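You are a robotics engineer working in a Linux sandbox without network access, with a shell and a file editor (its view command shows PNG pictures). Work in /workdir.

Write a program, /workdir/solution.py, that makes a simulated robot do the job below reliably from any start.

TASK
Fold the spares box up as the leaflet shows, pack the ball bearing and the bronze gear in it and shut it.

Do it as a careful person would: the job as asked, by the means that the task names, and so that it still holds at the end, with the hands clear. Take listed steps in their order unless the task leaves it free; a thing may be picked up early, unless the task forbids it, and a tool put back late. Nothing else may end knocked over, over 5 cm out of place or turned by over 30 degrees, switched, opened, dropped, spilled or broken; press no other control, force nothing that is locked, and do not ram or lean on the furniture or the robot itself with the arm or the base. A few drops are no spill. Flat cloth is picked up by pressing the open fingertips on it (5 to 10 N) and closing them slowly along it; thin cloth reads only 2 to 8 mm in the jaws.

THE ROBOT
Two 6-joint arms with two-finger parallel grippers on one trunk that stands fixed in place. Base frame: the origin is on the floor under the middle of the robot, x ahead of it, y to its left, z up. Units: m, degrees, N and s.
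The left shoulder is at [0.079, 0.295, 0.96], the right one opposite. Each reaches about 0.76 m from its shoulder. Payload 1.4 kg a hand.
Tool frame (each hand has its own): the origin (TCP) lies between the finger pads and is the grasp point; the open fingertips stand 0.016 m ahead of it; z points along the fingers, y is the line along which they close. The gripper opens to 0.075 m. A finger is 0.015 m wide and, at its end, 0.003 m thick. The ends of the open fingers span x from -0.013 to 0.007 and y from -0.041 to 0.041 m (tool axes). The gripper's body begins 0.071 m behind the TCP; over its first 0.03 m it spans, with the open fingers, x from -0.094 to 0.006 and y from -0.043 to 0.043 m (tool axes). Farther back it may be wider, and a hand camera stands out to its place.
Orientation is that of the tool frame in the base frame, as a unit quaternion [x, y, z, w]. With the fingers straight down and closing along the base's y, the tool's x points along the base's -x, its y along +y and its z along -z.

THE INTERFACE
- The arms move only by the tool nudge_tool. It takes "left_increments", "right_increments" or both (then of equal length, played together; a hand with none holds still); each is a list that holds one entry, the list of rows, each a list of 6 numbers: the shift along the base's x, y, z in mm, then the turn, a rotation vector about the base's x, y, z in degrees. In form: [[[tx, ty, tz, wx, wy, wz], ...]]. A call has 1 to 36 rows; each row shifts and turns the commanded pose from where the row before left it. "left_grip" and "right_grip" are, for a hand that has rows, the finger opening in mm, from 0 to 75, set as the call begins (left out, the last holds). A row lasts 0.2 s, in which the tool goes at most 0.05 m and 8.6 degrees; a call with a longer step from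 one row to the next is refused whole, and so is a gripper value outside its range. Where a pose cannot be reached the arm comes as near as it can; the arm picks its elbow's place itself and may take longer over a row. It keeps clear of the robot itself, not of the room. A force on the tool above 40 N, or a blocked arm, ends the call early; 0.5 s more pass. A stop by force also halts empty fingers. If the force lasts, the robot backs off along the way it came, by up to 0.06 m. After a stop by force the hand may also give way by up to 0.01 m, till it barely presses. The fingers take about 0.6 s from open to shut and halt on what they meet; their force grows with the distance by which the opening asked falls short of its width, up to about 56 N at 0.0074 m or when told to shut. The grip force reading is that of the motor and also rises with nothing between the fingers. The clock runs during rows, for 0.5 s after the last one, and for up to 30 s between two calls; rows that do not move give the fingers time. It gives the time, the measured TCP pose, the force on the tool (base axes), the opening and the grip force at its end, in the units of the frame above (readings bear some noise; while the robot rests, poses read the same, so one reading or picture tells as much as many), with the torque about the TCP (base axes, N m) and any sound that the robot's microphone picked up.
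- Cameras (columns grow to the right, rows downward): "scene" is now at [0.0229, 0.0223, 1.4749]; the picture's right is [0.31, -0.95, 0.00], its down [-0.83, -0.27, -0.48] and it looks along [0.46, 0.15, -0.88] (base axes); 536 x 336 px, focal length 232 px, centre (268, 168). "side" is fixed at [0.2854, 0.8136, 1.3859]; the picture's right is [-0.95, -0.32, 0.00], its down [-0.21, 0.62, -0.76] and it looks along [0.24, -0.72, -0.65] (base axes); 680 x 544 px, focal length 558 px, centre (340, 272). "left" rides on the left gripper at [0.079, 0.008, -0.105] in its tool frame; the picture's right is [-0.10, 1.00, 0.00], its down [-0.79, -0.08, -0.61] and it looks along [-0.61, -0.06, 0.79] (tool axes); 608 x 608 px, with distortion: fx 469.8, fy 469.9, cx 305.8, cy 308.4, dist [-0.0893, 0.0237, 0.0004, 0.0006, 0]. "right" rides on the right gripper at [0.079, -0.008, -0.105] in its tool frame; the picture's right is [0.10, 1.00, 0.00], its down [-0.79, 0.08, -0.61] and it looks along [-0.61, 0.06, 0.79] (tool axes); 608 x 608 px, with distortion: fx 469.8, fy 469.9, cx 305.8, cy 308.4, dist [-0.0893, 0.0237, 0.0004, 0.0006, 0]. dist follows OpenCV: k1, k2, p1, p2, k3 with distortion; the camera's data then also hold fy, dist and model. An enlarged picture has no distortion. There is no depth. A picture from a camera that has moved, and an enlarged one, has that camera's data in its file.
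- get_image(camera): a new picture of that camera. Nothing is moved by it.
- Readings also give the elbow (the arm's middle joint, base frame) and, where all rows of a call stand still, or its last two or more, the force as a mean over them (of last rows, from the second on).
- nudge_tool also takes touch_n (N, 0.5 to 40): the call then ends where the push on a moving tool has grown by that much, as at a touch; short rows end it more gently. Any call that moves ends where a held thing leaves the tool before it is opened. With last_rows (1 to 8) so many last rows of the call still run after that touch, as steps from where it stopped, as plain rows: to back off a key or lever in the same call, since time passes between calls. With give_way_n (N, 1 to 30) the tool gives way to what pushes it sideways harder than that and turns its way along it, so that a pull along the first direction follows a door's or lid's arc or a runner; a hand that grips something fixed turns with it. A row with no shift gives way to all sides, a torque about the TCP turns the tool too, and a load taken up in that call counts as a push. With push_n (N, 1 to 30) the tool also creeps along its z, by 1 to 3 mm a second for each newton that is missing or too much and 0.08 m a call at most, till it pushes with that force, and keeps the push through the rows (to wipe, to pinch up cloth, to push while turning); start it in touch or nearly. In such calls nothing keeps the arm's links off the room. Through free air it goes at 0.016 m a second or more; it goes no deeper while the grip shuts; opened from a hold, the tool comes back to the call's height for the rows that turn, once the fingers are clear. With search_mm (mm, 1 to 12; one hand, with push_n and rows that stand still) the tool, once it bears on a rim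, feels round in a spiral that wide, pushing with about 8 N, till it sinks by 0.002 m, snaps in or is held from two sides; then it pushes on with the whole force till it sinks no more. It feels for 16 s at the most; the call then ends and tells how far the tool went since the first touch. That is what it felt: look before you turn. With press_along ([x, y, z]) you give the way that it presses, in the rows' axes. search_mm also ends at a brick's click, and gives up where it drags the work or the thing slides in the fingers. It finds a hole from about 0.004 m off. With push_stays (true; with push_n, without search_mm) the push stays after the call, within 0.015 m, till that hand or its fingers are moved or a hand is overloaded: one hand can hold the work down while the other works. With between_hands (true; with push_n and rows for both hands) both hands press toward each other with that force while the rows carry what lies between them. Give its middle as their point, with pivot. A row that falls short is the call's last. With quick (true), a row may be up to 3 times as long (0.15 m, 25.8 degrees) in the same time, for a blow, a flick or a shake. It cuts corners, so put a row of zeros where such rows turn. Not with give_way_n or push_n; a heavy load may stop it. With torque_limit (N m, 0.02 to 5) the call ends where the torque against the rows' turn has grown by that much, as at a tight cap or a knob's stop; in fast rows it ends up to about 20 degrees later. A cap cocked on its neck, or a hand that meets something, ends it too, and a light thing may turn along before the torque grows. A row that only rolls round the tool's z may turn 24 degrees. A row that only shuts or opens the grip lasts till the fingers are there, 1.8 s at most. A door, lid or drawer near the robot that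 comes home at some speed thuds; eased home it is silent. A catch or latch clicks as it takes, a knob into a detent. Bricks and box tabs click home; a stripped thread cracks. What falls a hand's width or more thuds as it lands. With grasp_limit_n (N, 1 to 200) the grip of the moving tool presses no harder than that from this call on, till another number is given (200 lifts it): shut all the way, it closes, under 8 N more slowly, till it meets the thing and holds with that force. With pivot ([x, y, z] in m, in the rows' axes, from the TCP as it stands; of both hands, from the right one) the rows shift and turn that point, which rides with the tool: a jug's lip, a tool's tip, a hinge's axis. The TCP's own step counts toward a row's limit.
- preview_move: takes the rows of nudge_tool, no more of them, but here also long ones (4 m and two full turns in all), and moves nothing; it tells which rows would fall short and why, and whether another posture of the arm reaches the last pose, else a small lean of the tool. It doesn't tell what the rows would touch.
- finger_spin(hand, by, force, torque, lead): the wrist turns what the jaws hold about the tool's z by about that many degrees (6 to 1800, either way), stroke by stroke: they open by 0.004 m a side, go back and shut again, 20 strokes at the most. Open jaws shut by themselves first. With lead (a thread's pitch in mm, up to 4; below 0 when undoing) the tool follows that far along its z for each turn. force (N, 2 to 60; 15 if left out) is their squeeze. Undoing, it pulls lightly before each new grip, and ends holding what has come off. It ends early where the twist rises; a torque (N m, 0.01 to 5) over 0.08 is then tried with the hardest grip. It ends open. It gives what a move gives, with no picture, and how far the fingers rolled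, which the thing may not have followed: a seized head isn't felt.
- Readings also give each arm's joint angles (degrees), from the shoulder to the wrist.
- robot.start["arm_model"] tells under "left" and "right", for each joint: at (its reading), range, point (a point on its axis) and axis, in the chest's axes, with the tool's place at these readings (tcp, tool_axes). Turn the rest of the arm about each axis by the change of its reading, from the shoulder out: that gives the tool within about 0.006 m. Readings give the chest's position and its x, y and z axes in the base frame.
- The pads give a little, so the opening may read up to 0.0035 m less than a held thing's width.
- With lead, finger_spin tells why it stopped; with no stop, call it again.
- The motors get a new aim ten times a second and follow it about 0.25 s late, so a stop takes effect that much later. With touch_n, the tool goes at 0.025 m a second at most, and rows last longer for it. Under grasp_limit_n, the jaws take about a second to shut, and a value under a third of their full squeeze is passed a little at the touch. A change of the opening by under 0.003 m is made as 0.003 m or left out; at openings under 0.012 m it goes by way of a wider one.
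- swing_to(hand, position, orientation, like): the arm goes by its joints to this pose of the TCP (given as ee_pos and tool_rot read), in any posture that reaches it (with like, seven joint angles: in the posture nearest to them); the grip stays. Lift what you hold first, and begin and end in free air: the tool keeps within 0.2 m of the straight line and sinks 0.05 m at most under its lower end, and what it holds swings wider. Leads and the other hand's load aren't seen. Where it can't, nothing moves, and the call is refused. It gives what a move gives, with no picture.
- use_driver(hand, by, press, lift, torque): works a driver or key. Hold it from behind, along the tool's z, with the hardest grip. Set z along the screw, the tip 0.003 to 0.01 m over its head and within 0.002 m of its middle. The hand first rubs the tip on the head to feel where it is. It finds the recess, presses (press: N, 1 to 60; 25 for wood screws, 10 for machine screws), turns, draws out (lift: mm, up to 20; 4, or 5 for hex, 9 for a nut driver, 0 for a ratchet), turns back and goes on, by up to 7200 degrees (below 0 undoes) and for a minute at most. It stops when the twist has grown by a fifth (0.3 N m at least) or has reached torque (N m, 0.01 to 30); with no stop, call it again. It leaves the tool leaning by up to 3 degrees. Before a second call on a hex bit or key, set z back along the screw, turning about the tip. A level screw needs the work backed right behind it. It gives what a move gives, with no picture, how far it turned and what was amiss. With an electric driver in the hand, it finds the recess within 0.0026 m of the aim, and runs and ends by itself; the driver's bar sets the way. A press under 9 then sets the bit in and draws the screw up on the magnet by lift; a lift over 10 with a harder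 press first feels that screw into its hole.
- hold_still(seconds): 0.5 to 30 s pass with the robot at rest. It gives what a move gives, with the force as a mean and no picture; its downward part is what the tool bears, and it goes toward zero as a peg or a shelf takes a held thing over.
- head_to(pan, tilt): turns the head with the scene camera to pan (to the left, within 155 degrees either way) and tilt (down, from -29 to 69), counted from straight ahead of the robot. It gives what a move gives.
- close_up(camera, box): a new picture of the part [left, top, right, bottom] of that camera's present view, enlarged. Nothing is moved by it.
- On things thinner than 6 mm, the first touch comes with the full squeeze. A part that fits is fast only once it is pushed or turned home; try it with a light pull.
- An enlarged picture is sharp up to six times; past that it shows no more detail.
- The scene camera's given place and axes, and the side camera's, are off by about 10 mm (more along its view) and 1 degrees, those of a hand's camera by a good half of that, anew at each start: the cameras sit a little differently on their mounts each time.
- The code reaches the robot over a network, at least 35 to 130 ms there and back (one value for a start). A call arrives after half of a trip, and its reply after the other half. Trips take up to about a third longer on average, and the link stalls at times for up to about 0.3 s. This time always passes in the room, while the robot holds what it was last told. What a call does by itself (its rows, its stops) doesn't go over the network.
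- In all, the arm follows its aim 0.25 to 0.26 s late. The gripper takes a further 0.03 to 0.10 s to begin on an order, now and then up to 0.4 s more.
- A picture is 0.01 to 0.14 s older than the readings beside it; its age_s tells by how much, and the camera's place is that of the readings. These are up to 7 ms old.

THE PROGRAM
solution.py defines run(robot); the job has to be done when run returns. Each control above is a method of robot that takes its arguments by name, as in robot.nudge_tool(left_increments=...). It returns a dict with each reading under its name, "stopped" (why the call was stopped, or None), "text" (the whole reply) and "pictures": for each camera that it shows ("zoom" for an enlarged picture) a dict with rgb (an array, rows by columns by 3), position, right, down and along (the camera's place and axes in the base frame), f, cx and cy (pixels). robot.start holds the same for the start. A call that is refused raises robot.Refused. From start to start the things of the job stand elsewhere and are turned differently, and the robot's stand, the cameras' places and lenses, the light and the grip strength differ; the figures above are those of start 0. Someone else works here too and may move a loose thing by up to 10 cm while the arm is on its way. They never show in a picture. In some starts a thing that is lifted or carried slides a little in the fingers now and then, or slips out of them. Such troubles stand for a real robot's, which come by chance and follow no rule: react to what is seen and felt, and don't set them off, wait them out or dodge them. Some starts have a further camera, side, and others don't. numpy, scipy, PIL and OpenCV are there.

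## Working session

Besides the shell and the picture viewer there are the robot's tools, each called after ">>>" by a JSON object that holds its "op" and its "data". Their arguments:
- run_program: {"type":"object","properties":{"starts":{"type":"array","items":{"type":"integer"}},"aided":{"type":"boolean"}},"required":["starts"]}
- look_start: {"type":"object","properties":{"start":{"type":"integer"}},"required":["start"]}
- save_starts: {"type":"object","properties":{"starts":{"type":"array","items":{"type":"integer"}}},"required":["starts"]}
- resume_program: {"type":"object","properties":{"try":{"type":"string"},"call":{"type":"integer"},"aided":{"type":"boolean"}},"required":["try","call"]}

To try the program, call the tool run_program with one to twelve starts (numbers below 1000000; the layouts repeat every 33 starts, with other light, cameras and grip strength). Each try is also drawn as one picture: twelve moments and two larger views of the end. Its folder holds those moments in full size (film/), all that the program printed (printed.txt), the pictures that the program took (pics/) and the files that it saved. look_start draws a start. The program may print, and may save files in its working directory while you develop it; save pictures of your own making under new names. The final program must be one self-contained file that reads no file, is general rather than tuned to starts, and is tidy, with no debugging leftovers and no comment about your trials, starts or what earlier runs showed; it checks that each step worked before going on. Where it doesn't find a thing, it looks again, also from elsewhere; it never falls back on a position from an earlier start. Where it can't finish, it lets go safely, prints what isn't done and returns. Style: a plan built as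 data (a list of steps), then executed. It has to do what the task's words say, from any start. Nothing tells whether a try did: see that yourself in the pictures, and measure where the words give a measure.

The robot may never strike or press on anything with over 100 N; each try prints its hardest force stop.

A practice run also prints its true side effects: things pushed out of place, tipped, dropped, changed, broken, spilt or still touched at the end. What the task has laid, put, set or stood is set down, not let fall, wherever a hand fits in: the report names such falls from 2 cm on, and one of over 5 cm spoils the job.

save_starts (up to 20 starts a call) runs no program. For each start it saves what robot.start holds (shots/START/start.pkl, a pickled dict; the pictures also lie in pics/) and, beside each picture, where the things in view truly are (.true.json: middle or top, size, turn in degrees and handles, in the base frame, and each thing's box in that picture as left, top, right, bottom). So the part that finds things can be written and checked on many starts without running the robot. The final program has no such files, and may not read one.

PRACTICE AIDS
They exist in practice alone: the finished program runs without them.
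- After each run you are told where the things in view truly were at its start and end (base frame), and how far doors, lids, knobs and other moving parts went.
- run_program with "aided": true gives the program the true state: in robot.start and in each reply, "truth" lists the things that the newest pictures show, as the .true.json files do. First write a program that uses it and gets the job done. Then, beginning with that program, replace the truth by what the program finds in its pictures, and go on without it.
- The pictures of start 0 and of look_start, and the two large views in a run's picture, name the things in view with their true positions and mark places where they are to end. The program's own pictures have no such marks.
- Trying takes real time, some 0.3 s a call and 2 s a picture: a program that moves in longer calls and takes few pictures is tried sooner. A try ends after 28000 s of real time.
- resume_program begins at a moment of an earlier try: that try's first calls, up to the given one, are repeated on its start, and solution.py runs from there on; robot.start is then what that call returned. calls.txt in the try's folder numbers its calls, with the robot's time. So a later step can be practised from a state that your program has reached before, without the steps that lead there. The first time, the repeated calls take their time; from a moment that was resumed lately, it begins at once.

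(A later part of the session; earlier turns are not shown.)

```bash
cd /workdir; cat dev/g_ops.py
```

```text
# ---------------------------------------------------------------- paths on the card

SPRING = 0.54                          # share of its deepest fold that a crease keeps
MOMENT = 1.4                           # N mm that a crease resists with, per mm of its length
DRAG = 11                              # N with which the card is pressed to slide it
# Stages of raising the front wall: angles of the wall, its top and the inner wall; how far the finger reaches past the
# edge; the jaws' opening; the hand's outward lean; the force inward and downward.
RAISING = (((9, 10, 9), 9, 0, 22, (2.6, -1)), ((21, 11, 10), 12, 0, 20, (2.8, -0.5)), ((36, 12, 11), 15, 0, 17, (2.3, 0)),
           ((54, 12, 11), 17, 20, 15, (2.2, 0)), ((74, 10, 10), 18, 42, 15, (1.8, 0)), ((90, 12, 11), 18, 42, 15, (2.5, 1)))
# Stages of turning the inner wall down: the jaws' middle, inward from the crease and up; their opening, lean and force.
# They close while they are still high, which keeps the wall's top raised, so that the tabs pass over the base.
TURNING = ((6, 54, 42, 15, (3.5, 3)), (8, 45, 42, 15, (2, 4.5)), (11, 39, 38, 15, (2, 5)), (12, 35, 30, 12, (2, 4)),
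           (9, 33, 23, 6, (2, 2)), (6, 32, 17, 0, (2, 1)), (3.3, 32, 11, 0, (2, 1)))
# Stages of the lid's way: the back wall's angle, the lid's, and how far from the lid's crease the finger pushes.
SHUTTING = ((48, 4, 100), (62, 8, 70), (77, 10, 48), (90, 12, 38), (90, 30, 44), (90, 48, 58), (90, 58, 74), (90, 64, 88))
TUCK_GAP = 41                          # opening of the jaws that straddle the crease of the lid's flap
PAD = vec(-3, 0, -9)                   # where the pads hold a thing, from the middle of the fingertips
SIDES = ["right side", "left side"]
WINGS = ["right lid wing", "left lid wing"]
FRONT_EARS = ["left front ear", "right front ear"]
BACK_EARS = ["left back ear", "right back ear"]

# How a job is to be done: its rating, the working hand, that hand's path and the path's number, the other hand's path.
Choice = namedtuple("Choice", "score side path number second", defaults=(-9, None, None, None, None))


def other(side):
    return HANDS[1 - HANDS.index(side)]


def best_of(choices, enough=np.inf):
    best = Choice()
    for choice in choices:
        best = max(best, choice, key=lambda choice: choice.score)
        if best.score >= enough:
            break
    return best


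def leaning(R):
    return np.degrees(np.arccos(np.clip(-R[..., 2, 2], -1, 1)))


def grid(*ranges):
    return [a.ravel().astype(float) for a in np.meshgrid(*ranges)]


def stacked(ways):
    """Waypoints, each given for many paths, as arrays over the paths and their waypoints."""
    count = max(len(way[0]) for way in ways)
    return [np.stack([np.broadcast_to((*way, NO_LOAD)[k], (count, *shape)) for way in ways], 1)
            for k, shape in enumerate([(3,), (3, 3), (6,)])]


def backed(way, by=70, rise=1.0):
    """A waypoint in free air, back along the fingers and upward."""
    p, R = way[:2]
    return p + by * unit(rise * EZ - R[..., 2]), R


def crease_moment(name):
    _, low, high = extent(name)
    return MOMENT * (high - low)


def bending(name, rest, angle):
    """The moment that it takes to fold a crease from its angle of rest on to this one."""
    return crease_moment(name) * np.clip((angle - rest) / (rest / SPRING - rest + 8) - rest / 250, 0, 1)


def lowest_corner(R):
    """The lower corner of a fingertip, from its middle."""
    return R[..., 0] * np.where(R[..., 2, :1] > 0, FIN_EDGE[0], FIN_FRONT)


def spanning(box, name, s, level, angle, force=0, rise=0, shift=0):
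    """Waypoints of jaws that span a panel from its crease to its edge, one finger on the card and one beside it,
    and turn with it."""
    origin, axes = box.crease(name)
    turn = rot(-angle * axes[:, 1])
    R = turn @ rot(np.degrees(2.7 / span(name)) * axes[:, 1]) @ level
    middle = vecs(span(name) / 2, s, 0.1) @ axes.T - lowest_corner(level)[..., 2:] * EZ
    p = origin + middle @ turn.T + rise * EZ + shift * axes[:, 0]
    if not angle:
        return p, R, push(-force * EZ, lowest_corner(R))
    bending = np.r_[0, 0, 0, -min(angle / 13, 1) * crease_moment(name) * axes[:, 1]]
    return p, R, push(-force * EZ - axes[:, 0], (vecs(0, s, 0) @ axes.T - middle @ turn.T + lowest_corner(R)) * [1, 1, 0] - (p * EZ)) + bending


def clamping(box, name, r, s, slant, flip):
    """Jaws round a panel, their tips r from its crease and s along it; slant turns the fingers in its plane."""
    origin, axes = box.panel(name)
    R = hand_axes(-vecs(cosd(slant), sind(slant), 0), vecs(-flip * sind(slant), flip * cosd(slant), 0))
    return origin + vecs(r, s, 0) @ axes.T, axes @ R


def pushing(box, name, about, overlap, s, R, moment=0, thrust=0, gap=0):
    """Waypoints at which the (inner) finger reaches so far past a panel's edge and pushes it from outside to fold the
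    crease named by about, with a thrust toward that crease; and by what angle the finger overhangs the edge."""
    origin, axes = box.panel(name)
    hinge, ground = box.crease(about)
    edge = origin + vecs(span(name), s, -CARD / 2) @ axes.T
    rise = np.degrees(np.arctan2(-axes[2, 0], -axes[2, 2])) + 180
    upright = axes @ rot(-max(90 - rise, 0) * EY if rise < 300 else (rise - 450) * EY)
    points = finger_points(0, 1)
    if gap:
        points[:, 1] = np.minimum(points[:, 1], 0) - gap / 2
    mirror = vecs(1, np.sign(R[..., 1] @ cross(axes[:, 1], EZ) + 1e-9), 1)
    points = points * mirror[:, None] @ inverse(R) @ upright
    tip = points[:, finger_points(0, 1)[:, 2] == 0, 0].min(1)

    def leads(overlap):
        return points[..., 2] - 3 * np.maximum(points[..., 0] - tip[:, None] - overlap, 0)

    lead = leads(overlap).max(1)
    weight = np.exp(leads(overlap) - lead[:, None])
    contact = (points * weight[..., None]).sum(1) / weight.sum(1)[:, None]
    p = edge - vecs(overlap + tip, contact[:, 1], lead) @ upright.T
    contact = contact @ upright.T
    lever = p + contact - hinge
    lever -= ground[:, 1] * (lever @ ground[:, 1])[:, None]
    force = moment * cross(lever, ground[:, 1]) / dot(lever, lever)[:, None] - thrust * unit(lever)
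    return (p, R, push(force, contact)), np.degrees(np.arctan2(leads(overlap + 6).max(1) - leads(overlap - 3).max(1), 9))


def touching(box, name, r, s, R):
    """Where shut fingers touch a panel's outer face with their tips r from its crease: the fingertips' place, the point
    of touch from there, and how far that is from the crease."""
    origin, axes = box.panel(name)
    skin = FINGER_SKIN @ (inverse(R) @ axes).astype(np.float32)
    lead = skin[..., 2] - 2 * np.maximum(skin[..., 0] + r - span(name), 0)
    weight = np.exp(lead - lead.max(1, keepdims=True))
    contact = (weight[:, None] @ skin)[:, 0] / weight.sum(1)[:, None]
    return origin + vecs(r, s - contact[:, 1], -CARD / 2 - lead.max(1)) @ axes.T, contact @ axes.T, r + contact[:, 0]


def passing(obstacles, feet, width):
    """How far a thing whose foot goes along these places keeps from what is not below it, once it has been lifted."""
    way = np.concatenate([np.linspace(a, b, 12) for a, b in zip(feet[1:], feet[2:])])[:, None]
    return np.where(obstacles[:, 2] > way[..., 2] - 4, norm((obstacles - way)[..., :2]), 99).min() - width / 2


class Hands:
    """What the hands can do with the box and the loose things. Each job has a method that plans it and one that does it."""

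    def __init__(self, rig):
        self.rig, self.box, self.table, self.things = rig, None, None, {}

    def obstacles(self, box, touched):
        """Points of the raised panels and the loose things: those to keep clear of, and those that may be touched."""
        return [np.concatenate([box.raised_points([name for name in PANELS if (name in touched) == which])]
                               + [place + thing_points(name) for name, place in self.things.items() if (name in touched) == which])
                for which in (False, True)]

    def ways(self, side, ways, gaps, boxes, touched, **options):
        return Ways(self.rig.arms[side], self, *stacked(ways), gaps, boxes, touched, **options)

    def withdraw(self):
        """Let go and take both hands up and away, wherever they are."""
        for side, arm in sorted(self.rig.arms.items(), key=lambda item: -item[1].pose()[0][2]):
            p, R = arm.pose()
            arm.trim = np.zeros(6)
            for ways in ([(p, R)], [(p + max(75 - p[2], 15) * EZ, R)]):
                try:
                    self.rig.go(side, *ways, speed=80, grip=min(arm.gap + 14, 75) if arm.gap > 1 else None)
                except Failed:
                    pass
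            self.park(side)

    def park(self, *sides, poses=PARKED):
        self.rig.travel({side: self.rig.arms[side].solve(*poses[side]) for side in sides or HANDS})
        for side in sides or HANDS:
            if not self.rig.arms[side].exact:
                self.rig.renew(side)

    def enter(self, side, way, gap):
        self.rig.travel({side: self.rig.arms[side].solve(*way[:2])}, {side: gap})

    def alone(self, works):
        """The better hand for a job."""
        return best_of(Choice(ways.score[0], ways.side, ways.path(0), ways.index[0]) for ways in map(works, HANDS) if len(ways.score))

    def pair(self, holds, works):
        """The same, with the other hand holding."""
        best = Choice()
        for worker in sorted(map(works, HANDS), key=lambda ways: -ways.score[:40].sum()):
            if best.score < 0.9 and len(worker.score) and worker.score[0] > best.score:
                holder = holds(other(worker.side))
                score, i, k = best_pair(holder, worker) if len(holder.score) else (-9, 0, 0)
                if score > best.score:
                    best = Choice(score, worker.side, worker.path(k), worker.index[k], holder.path(i))
        return best

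    # ---- holding the card down

    def holds(self, side, spots, boxes, force=15, height=CARD, touched=(), lean=0):
        """Ways to press shut fingers on one of these spots of the base, best with this lean toward the lid."""
        R = np.tile(HOLDS, (len(spots), 1, 1))
        corner = lowest(R)
        p = np.repeat([self.box.at("base", x, y, height) for x, y in spots], len(HOLDS), 0) - corner
        way = p, R, push(-force * EZ, corner)
        return self.ways(side, [backed(way)] + [way] * len(boxes) + [backed(way)], 0, boxes[:1] + boxes + boxes[-1:], touched,
                         merit=1.2 - leaning(rot(lean * rot_z(self.box.yaw)[:, 0]) @ R) / 80)

    def press(self, side, path):
        p, R, load = path[1]
        self.enter(side, path[0], 0)
        self.rig.go(side, (p + 5 * EZ, R), within=2)
        self.rig.go(side, (p, R), (p, R, load), speed=14)

    def lift(self, side, path):
        p, R = self.rig.arms[side].pose()
        self.rig.go(side, (p, path[-1][1]), (p + 8 * EZ, path[-1][1]), path[-1])
        self.park(side)

    # ---- sliding the box

    def drags(self, side, boxes):
        """Ways to press the open fingers on the card and slide it through these places."""
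        spots = [(0, y, CARD) for y in (0, 190) if y == 0 or self.box.edge_height("lid") < 4]
        spot, heading, lean = grid(range(len(spots)), np.arange(0, 360, 15), np.arange(-30, 31, 10))
        level = rot_z(heading) @ rot(vecs(0, lean, 0)) @ down(0)
        places = np.array(spots)[spot.astype(int)] - lowest_corner(level)
        ways = [(box.centre + places @ rot_z(box.yaw).T, rot_z(box.yaw) @ level) for box in boxes]
        slide = 0.33 * (ways[-1][0] - ways[0][0]) / (norm(ways[-1][0] - ways[0][0]) + 15)[:, None]
        pressed = [(p, R, push(DRAG * (slide * (k > 0) - EZ), lowest_corner(R))) for k, (p, R) in enumerate(ways)]
        support = [(p[:, 0] - 38 * np.abs(R[:, 0, 1]) - self.table.front - 5) / 15 for p, R in ways]
        return self.ways(side, [backed(ways[0])] + pressed + [backed(ways[-1])], 75, boxes[:1] + boxes + boxes[-1:], (),
                         merit=np.min(support + [1.25 - np.abs(lean) / 80 - spot / 10], 0), keep=1)

    def carries(self, side, name, boxes):
        """Ways to grip a standing wall and slide the box by it through these places."""
        r, s, flip, slant = grid((span(name) * 0.45,), (0, 25, -25), (1, -1), np.arange(-32, 33, 8))
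        ways = [clamping(box, name, r, s, slant, flip) for box in boxes]
        ways = [backed(ways[0]), ways[0]] + [(*way, push(-2 * EZ)) for way in ways[1:]] + [backed(ways[-1])]
        return self.ways(side, ways, [34] + [3] * len(boxes) + [26], boxes[:1] + boxes + boxes[-1:], carried(name),
                         merit=1.25 - np.abs(s) / 200 - np.abs(slant) / 120, keep=1)

    def latched(self):
        return self.box.angles["front wall"] > 80

    def plan_slide(self, goal):
        boxes = [self.box.toward(goal, share) for share in np.linspace(0, 1, 4)]
        if self.latched():
            return best_of(self.alone(lambda side: self.carries(side, name, boxes)) for name in SIDES)
        return self.alone(lambda side: self.drags(side, boxes))

    def slide(self, choice):
        rig, side, path = self.rig, choice.side, choice.path
        if self.latched():
            self.enter(side, path[0], 34)
            rig.go(side, path[1], within=1.5)
            rig.grip(side, 0, grasp_limit_n=200)
            rig.go(side, *path[2:-1], speed=70)
            rig.grip(side, 26)
            rig.go(side, path[-1])
        else:
            self.enter(side, path[0], 75)
            rig.go(side, (path[1][0] + 7 * EZ, path[1][1]), within=2)
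            rig.go(side, path[1][:2], path[1], speed=14)
            rig.go(side, *path[2:-1], speed=50)
            p, R = rig.arms[side].pose()
            rig.go(side, (p, R, push(-DRAG * EZ)), (p, R), (p + 8 * EZ, R), path[-1])
        self.park(side)

    # ---- picking a flat panel off the table

    @staticmethod
    def middle(name):
        return 13 * PANELS[name][2][0] * ("wing" in name)

    def pinch_holds(self, name):
        """Places along a crease, and level hands that close across it."""
        s, heading, lean = grid((0, 22, -22), (90, -90), (-8, -4, 0, 4, 8))
        level = self.box.crease(name)[1] @ rot(vecs(lean, 0, 0)) @ rot_z(heading) @ down(0)
        return s + self.middle(name), level, 1.2 - np.abs(lean) / 25 - np.abs(s) / 200

    def pinches(self, side, name, top):
        s, level, merit = self.pinch_holds(name)
        ways = [spanning(self.box, name, s, level, angle, force) for angle, force in ((0, 14), (top / 2, 10), (top, 5))]
        boxes = [self.box.folded({name: angle}) for angle in (0, 0, top / 2, top, top / 2)]
        return self.ways(side, [backed(ways[0])] + ways + [backed(ways[0], 80)], span(name) + vec(10, 0, 0, 0, 20), boxes,
                         carried(name), merit=merit, keep=1)

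    def tighten(self, side, least, steps):
        """Shut the jaws in their smallest steps till they squeeze."""
        arm = self.rig.arms[side]
        for _ in range(steps):
            if arm.squeeze < least:
                self.rig.grip(side, arm.opening - 3.05, rows=2)
< truncated lines 291-411 >
...     self.press(other(side), hold)
        self.enter(side, path[0], 0)
        rig.settle(side, within=2.5)
        rig.go(side, path[1], within=2)
        for way in path[2:-3]:
            rig.follow(side, [way], most=3)
        rig.wait(15)
        rig.arms[side].trim = np.zeros(6)
        rig.go(side, *path[-3:])
        self.park(side)
        self.lift(other(side), hold)

    def front_hands(self):
        """Places along the front crease, and hands that close across it, by how far they lean outward."""
        s, heading, slant = grid((0, 10, -10), (90, -90), np.arange(-12, 13, 6))
        axes = self.box.crease("front wall")[1]
        return (s, lambda lean: axes @ rot(vecs(0, lean, 0)) @ rot(vecs(slant, 0, 0)) @ rot_z(heading) @ down(0),
                1.25 - np.abs(slant) / 40 - np.abs(s) / 100)

    def front_box(self, wall, top, inner):
        return self.box.folded({"front wall": wall, "wall top": top, "inner wall": inner})

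    def raising_stages(self):
        """The stages of RAISING that are still ahead."""
        wall, top, inner = [self.box.angles[name] for name in carried("front wall")]
        return [(angles[0], top + angles[1], inner + 1.4 * angles[2], *rest) for angles, *rest in RAISING if angles[0] > wall + 6]

    def roll_gaps(self):
        return [stage[4] for stage in self.raising_stages()] + [stage[2] for stage in TURNING]

    def front_rolls(self, side):
        """Ways to push the front wall up, turn the inner wall over the ears and shut the jaws on both."""
        s, hand, merit = self.front_hands()
        origin, axes = self.box.crease("front wall")
        boxes, gaps, lean = [self.box], self.roll_gaps(), self.raising_stages()[0][5]
        overlap = min(14, self.box.at("inner wall", 0, -170, 0)[2] - 2)
        first = pushing(self.box, "inner wall", "front wall", overlap, s, hand(lean), gap=gaps[0])[0][0]
        ways = [(first + 7 * unit(axes[:, 0] + (gaps[0] > 0) * EZ), hand(lean))]
        for *angles, overlap, gap, lean, (inward, downward) in self.raising_stages():
            boxes.append(self.front_box(*angles))
            way = pushing(boxes[-1], "inner wall", "front wall", overlap, s, hand(lean), gap=gap)[0]
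            ways.append((*way[:2], push(-inward * axes[:, 0] - downward * EZ)))
        for far, high, _, lean, (inward, downward) in TURNING:
            boxes.append(self.front_box(90, 65, np.interp(high, (32, 54), (110, 15))))
            ways.append((origin + vecs(-far, s, high - CARD / 2) @ axes.T, hand(lean), push(-inward * axes[:, 0] - downward * EZ)))
        return self.ways(side, [backed(ways[0])] + ways + [backed(ways[-1])], gaps[:1] * 2 + gaps + [34], boxes[:1] + boxes + boxes[-1:],
                         carried("front wall") + FRONT_EARS, merit=merit)

    def plan_roll(self):
        spots = [(x, y) for x in (0, 30, -30) for y in (30, 50)]
        return self.pair(lambda side: self.holds(side, spots, [self.box], lean=20), self.front_rolls)

    def roll(self, choice):
        _, side, path, _, hold = choice
        rig, arm, (p, R, _), gaps = self.rig, self.rig.arms[side], path[1], self.roll_gaps()
        inward = -self.box.crease("front wall")[1][:, 0]
        self.press(other(side), hold)
        self.enter(side, path[0], gaps[0])
        rig.go(side, (p + 5 * EZ, R), within=2)
        rig.go(side, path[1], within=1.5)
        rig.go(side, (p + 10 * inward, R, push(2 * inward)), speed=20)
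        for way, gap in zip(path[2:-1], gaps):
            with suppress(Slipped):
                rig.follow(side, [way], grip=gap, most=3 if gap else 1, speed=40)
        rig.grip(side, 0, grasp_limit_n=200)
        arm.trim = np.zeros(6)
        rig.grip(side, 30)
        rig.go(side, arm.pose())
        rig.go(side, path[-1])
        self.park(side)
        self.lift(other(side), hold)

    def plan_seat(self, x):
        return self.alone(lambda side: self.holds(side, [(x, -71.5)], [self.box], 20, 49.5, carried("front wall") + FRONT_EARS))

    def seat(self, choice):
        self.press(choice.side, choice.path)
        self.rig.wait(2)
        self.lift(choice.side, choice.path)

    # ---- the lid

    def lid_lifts(self, side, top):
        """Ways to raise the back wall by the lid's flap. The flap is bent back a little, which keeps the lid straight."""
        r, s, flip, slant = grid((17,), (0, 22, -22), (1, -1), np.arange(-32, 33, 8))
        flap, start = self.box.angles["lid flap"], self.box.angles["back wall"]
        walls = [*np.linspace(start, top, 5), 0.7 * top, 0.45 * top]
        bends = [0, 7, 14, 20, 24, 12, 0]
        boxes = [self.box.folded({"back wall": wall, "lid": self.box.angles["lid"] + bend / 5, "lid flap": flap - bend})
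                 for wall, bend in zip(walls, bends)]
        ways = [(*clamping(box, "lid flap", r, s, slant, flip), push(min(bend / 10, 1.5) * box.panel("lid")[1][:, 2]))
                for box, bend in zip(boxes, bends)]
        return self.ways(side, [backed(ways[0])] + ways + [backed(ways[-1], 60, 0)], [40] + [3] * len(boxes) + [30],
                         boxes[:1] + boxes + boxes[-1:], ["lid flap"], merit=1.25 - np.abs(s) / 200 - np.abs(slant) / 120)

    def plan_lift(self):
        """The higher the lid can be taken, the better."""
        def lifted(top):
            choice = self.pair(lambda side: self.holds(side, spots, [self.box]), lambda side: self.lid_lifts(side, top))
            return choice._replace(score=min(choice.score, (top - 44) / 30))

        spots = [(x, y) for x in (0, 30, -30) for y in (-10, -30, -45)]
        return best_of(map(lifted, (74, 66)), 0.73)

    def lift_lid(self, choice):
        _, side, path, _, hold = choice
        rig = self.rig
        self.press(other(side), hold)
        self.enter(side, path[0], 40)
        rig.go(side, path[1], within=1.5)
        rig.grip(side, 0, grasp_limit_n=200)
        for way in path[2:-3]:
            rig.go(side, way, speed=70)
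        rig.wait(12)
        rig.go(side, *path[-3:-1], speed=90)
        rig.grip(side, 30)
        rig.go(side, path[-1])
        self.park(side)
        self.lift(other(side), hold)

    def lid_stages(self):
        """The stages of SHUTTING that are still ahead."""
        return [stage for stage in SHUTTING if stage[0] > min(self.box.angles["back wall"] + 8, 89)]

    def lid_sweeps(self, side):
        """Ways to push the back wall upright and the lid over with the shut fingers, and then to stand them behind the box."""
        s, twist, slant, apart, low, high = grid((0, 25, -25), np.arange(-180, 180, 15), (-24, -12, 0, 12, 24), (11, 22, 35), (34, 44), (56, 68, 80))
        wall, lid = self.box.angles["back wall"], self.box.angles["lid"]
        first = wall, lid, np.interp(wall + lid, (30, 70), (122, 60))
        stages = [(wall, max(lid, min(first[1] + 10, 64)), r) for wall, lid, r in self.lid_stages()]
        axes = self.box.crease("back wall")[1]
        hand = rot(vecs(slant, 0, 0)) @ rot_z(twist) @ down(0)
        ways, boxes, merit = [], [], [1.3 - np.abs(s) / 150 - np.abs(slant) / 120]
        for k, (wall, lid, r) in enumerate([first] + stages):
            boxes.append(self.box.folded({"back wall": wall, "lid": lid}))
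            R = axes @ rot(vecs(0, 90 - np.clip(wall + lid - apart, low + max(45 - wall - lid, 0), high), 0)) @ hand
            p, contact, reach = touching(boxes[-1], "lid", r, s, R)
            inward = boxes[-1].panel("lid")[1][:, 2]
            force = 230 / (reach + 45 * (lid < 20)) * (k > 0)
            ways.append((p - 12 * inward * (k == 0), R, push(force[:, None] * inward, contact)))
            merit.append((25 + 99 * (wall + lid < 60) + r - reach) / 15)
        post = touching(boxes[-1], "back wall", 0, s, R)[0]
        post -= (post[:, 2:] + lowest_corner(R)[:, 2:]) * EZ + axes[:, 0]
        ways += [(p - 12 * inward, R), (post + 14 * axes[:, 0] + 68 * EZ, R), (post + 9 * axes[:, 0] + 3 * EZ, R),
                 (post, R, push(-14 * EZ, lowest_corner(R)))]
        return self.ways(side, [backed(ways[0], 190 - first[2], 0)] + ways + [(post + 25 * axes[:, 0] + 70 * EZ, R)], 0,
                         boxes[:1] + boxes + boxes[-1:] * 5, carried("back wall") + BACK_EARS, merit=np.min(merit, 0))

    def tucks(self, side):
        """Ways to stand the open jaws against the front wall, and then to hold the lid down with the inner finger
        while the outer one pushes the flap in."""
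        s, twist, slant, lean = grid((0, 18, -18), (80, 90, 100, -80, -90, -100), np.arange(-24, 25, 8), (12, 16, 20))
        axes = self.box.crease("front wall")[1]
        R = axes @ rot(vecs(0, lean, 0)) @ rot(vecs(slant, 0, 0)) @ rot_z(twist) @ down(0)
        across = R[..., 1] * np.sign(R[..., 1] @ axes[:, 0])[:, None] * (TUCK_GAP + 1)
        inner = lowest_corner(R) - across / 2
        ways = [(self.box.at("base", 0, y, z) + np.outer(s, axes[:, 1]) - inner, R) for y, z in ((-90, 33), (-82, 33), (-112, 50), (-108, 138))]
        boxes = [self.box.folded({"back wall": 90.5, "lid": lid}) for lid in (45, 64, 64, 64)]
        rest = self.box.angles["lid flap"]
        for lid, flap, rise, downward, inward in ((64, 0, 20, 0, 0), (67, 0, 0, 1, 0), (67, 86, 0, 1, 2), (67, 108, 0, 1, 4.5),
                                                  (80, 107, 0, 3, 4.5), (80, 0, 3, 0, 0), (90, 0, 0, 6, 0)):
            boxes.append(self.box.folded({"back wall": 90.5, "lid": lid, "lid flap": max(flap, rest, 90 * (lid > 70))}))
            origin, frame = boxes[-1].panel("lid")
            r = span("lid") + 1.5 - across @ frame[:, 0] + (across @ frame[:, 2] - 1.5) * cosd(flap) / sind(flap) if flap else 128
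            ways.append((origin + vecs(r, -s, -CARD / 2 - rise) @ frame.T - inner, R,
                         push(downward * frame[:, 2], inner) + push(-inward * frame[:, 0], inner + across)))
        return self.ways(side, [backed(ways[0])] + ways + [backed(ways[-1])], TUCK_GAP, [self.box] + boxes + boxes[-1:],
                         carried("front wall") + FRONT_EARS + ["lid", "lid flap"],
                         merit=1.3 - np.abs(s) / 100 - np.abs(slant) / 80 - np.abs(cosd(twist)) - np.abs(lean - 16) / 80)

    def plan_shut(self):
        return self.pair(self.tucks, self.lid_sweeps)

    def shut(self, choice):
        _, side, path, _, tuck = choice
        rig, helper, arm = self.rig, other(side), self.rig.arms[other(side)]
        *sweep, off, above, behind, post, away = path
        over, landed, half, tucked, lowered, loosed, home, clear = tuck[5:]
        self.enter(helper, tuck[0], TUCK_GAP)
        rig.go(helper, tuck[1], within=2)
        rig.go(helper, tuck[2], speed=20)
        self.enter(side, sweep[0], 0)
        rig.go(side, sweep[1], within=2.5)
        for way in sweep[2:] + sweep[-1:]:
            rig.follow(side, [way], most=2, speed=60)
        rig.arms[side].trim /= 3
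        rig.go(side, sweep[-1])
        rig.go(helper, *tuck[3:5], over, within=1.5)
        rig.follow(helper, [landed] * 2, most=2, speed=30)
        rig.arms[side].trim = np.zeros(6)
        rig.go(side, off, above, behind, within=1.5)
        rig.go(side, (post[0] + 2 * EZ, post[1]), post, speed=15)
        rig.follow(helper, [half], most=4, speed=30)
        for most in (4, 6, 8):
            rig.follow(helper, [tucked] * 3 + [lowered] * 3, most=most, speed=30)
            if arm.pose()[0][2] < lowered[0][2] + 7:
                break
            arm.trim = np.zeros(6)
        else:
            raise Failed("the lid's flap does not go in")
        arm.trim = np.zeros(6)
        rig.follow(helper, [loosed] * 2, most=2, speed=30)
        rig.follow(helper, [home] * 2, most=3, speed=30)
        rig.go(side, post[:2], behind, away)
        self.park(side)
        rig.wait(25)
        arm.trim = np.zeros(6)
        rig.go(helper, home[:2], (home[0] + 8 * EZ, home[1]), clear, speed=60)
        self.park(helper)

    # ---- moving the loose things

    def takes(self, side, name, routes):
        """Ways to grip a thing from above, carry it level along one of these routes of its foot, and set it down."""
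        width, routes = THINGS[name][0], np.array(routes)
        heading, lean, route, turn = grid(np.arange(-180, 180, 15), np.arange(-40, 41, 10), range(len(routes)), np.arange(-60, 61, 30))
        first, count = rot_z(heading) @ rot(vecs(0, lean, 0)) @ down(0), routes.shape[1]
        ways = []
        for k, share in enumerate(np.clip(np.linspace(-0.4, 1.4, count), 0, 1)):
            R = rot_z(share * turn) @ first
            ways.append((routes[route.astype(int), k] - (R @ PAD) * [1, 1, 0] + (3.2 - lowest_corner(R)[:, 2:]) * EZ, R))
        others = {other: place for other, place in self.things.items() if other != name}
        obstacles = np.concatenate([self.box.raised_points(PANELS), [[0, 0, 0]]] + [place + thing_points(other) for other, place in others.items()])
        rooms = vec(*(passing(obstacles, feet, width) for feet in routes))
        ways = [(ways[0][0] + 60 * EZ, first)] + ways + [(ways[-1][0] + 60 * EZ, R)]
        return self.ways(side, ways, [75, 75] + [width] * (count - 2) + [width + 9] * 2, [self.box] * len(ways), [name], keep=1,
                         merit=np.minimum(1.3 - np.abs(lean) / 70 - np.abs(turn) / 300 - route / 30, rooms[route.astype(int)] / 3))

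    def plan_take(self, name, routes):
        return self.alone(lambda side: self.takes(side, name, routes)) if routes else Choice()

    def take(self, name, sees, choice):
        """Move a thing. sees gives its place from a picture and a rectangle to search."""
        rig, side, arm = self.rig, choice.side, self.rig.arms[choice.side]
        hover, (p, R, _), raised, *carry, (end, level, _), away = choice.path
        width, place, weight = THINGS[name][0], self.things[name], push(3 * EZ)
        self.enter(side, hover, 75)
        rig.settle(side, within=2.5)
        found = sees(rig.hand_view(side), place - 45, place + 45)
        if found is None or norm(found - place) > 22:
            raise Failed(f"the {name} is not where it was")
        p = p + found - place
        rig.go(side, (p + 24 * EZ, R), within=2)
        rig.go(side, (p, R), within=1.5)
        rig.grip(side, 0, rows=6, grasp_limit_n=200)
        if abs(arm.gap - width) > 8:
            raise Failed(f"the jaws have missed the {name}")
        try:
            rig.go(side, (raised[0] + found - place, raised[1], weight), within=3)
            for way in carry:
                rig.go(side, (*way[:2], weight), speed=110)
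            rig.settle(side, within=2)
            rig.go(side, (end + 8 * EZ, level, weight), within=2)
        except Slipped:
            raise
        except Failed:
            (*end, _), level = arm.pose()
            end = vec(*end, p[2])
        rig.go(side, (end, level, weight), (end, level, push(-3 * EZ)), speed=20)
        rig.grip(side, width + 9)
        rig.go(side, (end + 20 * EZ, level), (end + away[0] - choice.path[-2][0], level))
        self.park(side)
```

```bash
cd /workdir; sed -n 284,415p dev/g_ops.py
```

```text
    def tighten(self, side, least, steps):
        """Shut the jaws in their smallest steps till they squeeze."""
        arm = self.rig.arms[side]
        for _ in range(steps):
            if arm.squeeze < least:
                self.rig.grip(side, arm.opening - 3.05, rows=2)
        return arm.squeeze > 2

    def plan_pinch(self, name):
        """The more the hand can roll, the better. The choice's second part is that angle."""
        def rolled(top):
            choice = self.alone(lambda side: self.pinches(side, name, top))
            return choice._replace(score=min(choice.score + 0.3 * (choice.score > 0.3), (top - 10) / 36), second=top)

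        return best_of(map(rolled, (52, 44, 38, 33, 28, 24)), 0.8)

    def lift_edge(self, side, name, s, level, top):
        """Pinch a flat panel between a finger pressed on it and one at its edge, and turn it up."""
        rig, arm, gap = self.rig, self.rig.arms[side], span(name)

        def at(angle, force=0, **more):
            return spanning(self.box, name, s, level, angle, force, **more)

        rig.go(side, at(0, rise=max(4, self.box.edge_height(name)), shift=-3), within=1.5, grip=gap + 18, grasp_limit_n=200)
        with suppress(Failed):
            rig.go(side, at(0, shift=-3), at(0, 9, shift=-3), speed=12)
            for opening in gap + vec(12.6, 7.3, 2):
                rig.go(side, at(0, 9, shift=-5), grip=opening)
            shift = (arm.pose()[0] - at(0)[0]) @ self.box.crease(name)[1][:, 0]
            rig.go(side, at(0, 20, shift=shift), speed=12)
            held = self.tighten(side, 4, 3)
            for angle, force, least in ((2, 20, 11), (13, 19, 7), (28, 17, 5), (top, 27 - top / 3, 0)):
                if held:
                    rig.go(side, at(angle, force, shift=shift), speed=30)
                    held = self.tighten(side, least, 1)
        p, R = arm.pose()
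        rig.go(side, (p + 3 * EZ, R), rest=1, grip=gap + 6)
        rig.go(side, (p + 14 * EZ, R), at(0, rise=32), grip=gap + 10)

    def pinch(self, name, choice):
        s, level = [part[choice.number] for part in self.pinch_holds(name)[:2]]
        self.enter(choice.side, choice.path[0], span(name) + 18)
        self.lift_edge(choice.side, name, s, level, choice.second)
        self.rig.go(choice.side, choice.path[-1])
        self.park(choice.side)

    # ---- folding a panel over

    def folds(self, side, name, top):
        """Ways to push a panel whose edge is off the table over to this angle, and to let it come back."""
        R, s, start = HOLDS, self.middle(name), self.box.angles[name]
        bite = min(span(name) * sind(start) - 1, 16)
        angles = [start, *np.linspace(start + 16, top, 2 + int((top - start) / 22)), 0.75 * top, SPRING * top - 15]
        boxes = [self.box.folded({name: angle}) for angle in angles]
        first, overhang = pushing(boxes[0], name, name, bite, s, R)
        ways = [(first[0] + 6 * self.box.crease(name)[1][:, 0], R)]
        for box, angle in zip(boxes[1:], angles[1:]):
            moment = 0.85 * bending(name, start, angle)
            thrust = moment / span(name) / np.tan(np.radians(np.clip(angle + 12 - overhang, 20, 90)))
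            ways.append(pushing(box, name, name, np.interp(angle, (55, 95), (bite, 13)), s, R, moment, thrust[:, None])[0])
        ways = [backed(ways[0])] + ways[:-2] + [way[:2] for way in ways[-2:]] + [backed(ways[-1], 60, 3)]
        return self.ways(side, ways, 0, boxes[:1] + boxes + [self.box.folded({name: SPRING * top})], carried(name),
                         merit=np.minimum(np.minimum(start + 8 - overhang, 3 * (bite - 3)) / 12, 1.3 - leaning(R) / 80))

    def plan_fold(self, name, top):
        parent, crease, out, _ = PANELS[name]
        depth = 130 if "side" in name else 122
        along = vec(-out[1], out[0])
        spots = [crease + (self.middle(name) + s) * along - far * vec(*out) for s in (0, 25, -25) for far in (depth, depth - 14)]
        boxes = [self.box, self.box.folded({name: 90})]
        return self.pair(lambda side: self.holds(side, spots, boxes, 17), lambda side: self.folds(side, name, top))

    def fold(self, name, top, dwell, choice):
        _, side, path, _, hold = choice
        rig = self.rig
        self.press(other(side), hold)
        self.enter(side, path[0], 0)
        rig.go(side, path[1], within=1.5)
        for way in path[2:-3]:
            rig.follow(side, [way], speed=30, most=4)
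        p, R, load = path[-4]
        inward, force = self.box.folded({name: top}).panel(name)[1][:, 2], load
        for _ in range(5 * (dwell > 1)):
            behind = (p - rig.arms[side].pose()[0]) @ inward
            if behind > 1:
                force = force + push(min(0.3 * behind, 2) * inward)
                rig.follow(side, [(p, R, force)], most=5)
        rig.go(side, (p, R, 0.6 * force))
        rig.wait(dwell)
        rig.arms[side].trim = np.zeros(6)
        rig.go(side, *path[-3:])
        self.park(side)
        self.lift(other(side), hold)

    # ---- the ears and the front wall

    def ear_sweeps(self, side, name, top):
        """Ways to push an ear round with the shut fingers, so low down at first that its wall stays as it is."""
        wall, start = PANELS[name][0], self.box.angles[name]
        angles = [start - 14, *np.linspace(start + 16, top, 6), 0.8 * top, SPRING * top - 14]
        boxes = [self.box.folded({name: angle, wall: self.box.angles[wall] + 14 * min(cosd(angle), 0)}) for angle in angles]
        ways, merit, length = [], [1.3 - leaning(HOLDS) / 100], extent(name)[0]
        above = [(55 * box.panel(wall)[1][:, 0]) for box in (boxes[0], boxes[-1])]
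        for box, angle in zip(boxes, angles):
            origin, axes = box.panel(name)
            up = np.sign(axes[2, 1])
            r, h, n = np.moveaxis(FINGER_SKIN @ (inverse(HOLDS) @ axes).astype(np.float32), -1, 0)
            r, h = r + length - 11, h * up + 10
            lead = n - 2 * np.max([r - length, h - 43, 0.9 * (h - 33) + 0.45 * (r - length), 0 * r], 0)
            weight = np.exp(lead - lead.max(1, keepdims=True))
            r, h = [(part * weight).sum(1) / weight.sum(1) for part in (r, h)]
            p = origin + vecs(length - 11, -13 * up, -CARD / 2 - lead.max(1)) @ axes.T
            p += np.maximum(8 - p[:, 2:] - lowest_corner(HOLDS)[:, 2:], 0) * up * axes[:, 1]
            ways.append((p, HOLDS, push(85 / r[:, None] * axes[:, 2] * (0 < len(ways) < 7))))
            merit += [(r - 22) / 10, (0.85 - h / r * cosd(max(angle, 0))) / 0.3]
        return self.ways(side, [(ways[0][0] + above[0], HOLDS)] + ways + [(ways[-1][0] + above[1], HOLDS)], 0,
                         [self.box] * 2 + boxes[1:] + [self.box.folded({name: SPRING * top})], [name] + carried("front wall"),
                         merit=np.min(merit, 0))

    def plan_ear(self, name):
        spots = [(x, -np.sign(PANELS[name][1][1]) * far) for x in (0, 40, -40) for far in (40, 100)]
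        return self.pair(lambda side: self.holds(side, spots, [self.box]), lambda side: self.ear_sweeps(side, name, 145))

    def fold_ear(self, choice):
        _, side, path, _, hold = choice
        rig = self.rig
        self.press(other(side), hold)
        self.enter(side, path[0], 0)
        rig.settle(side, within=2.5)
        rig.go(side, path[1], within=2)
        for way in path[2:-3]:
```

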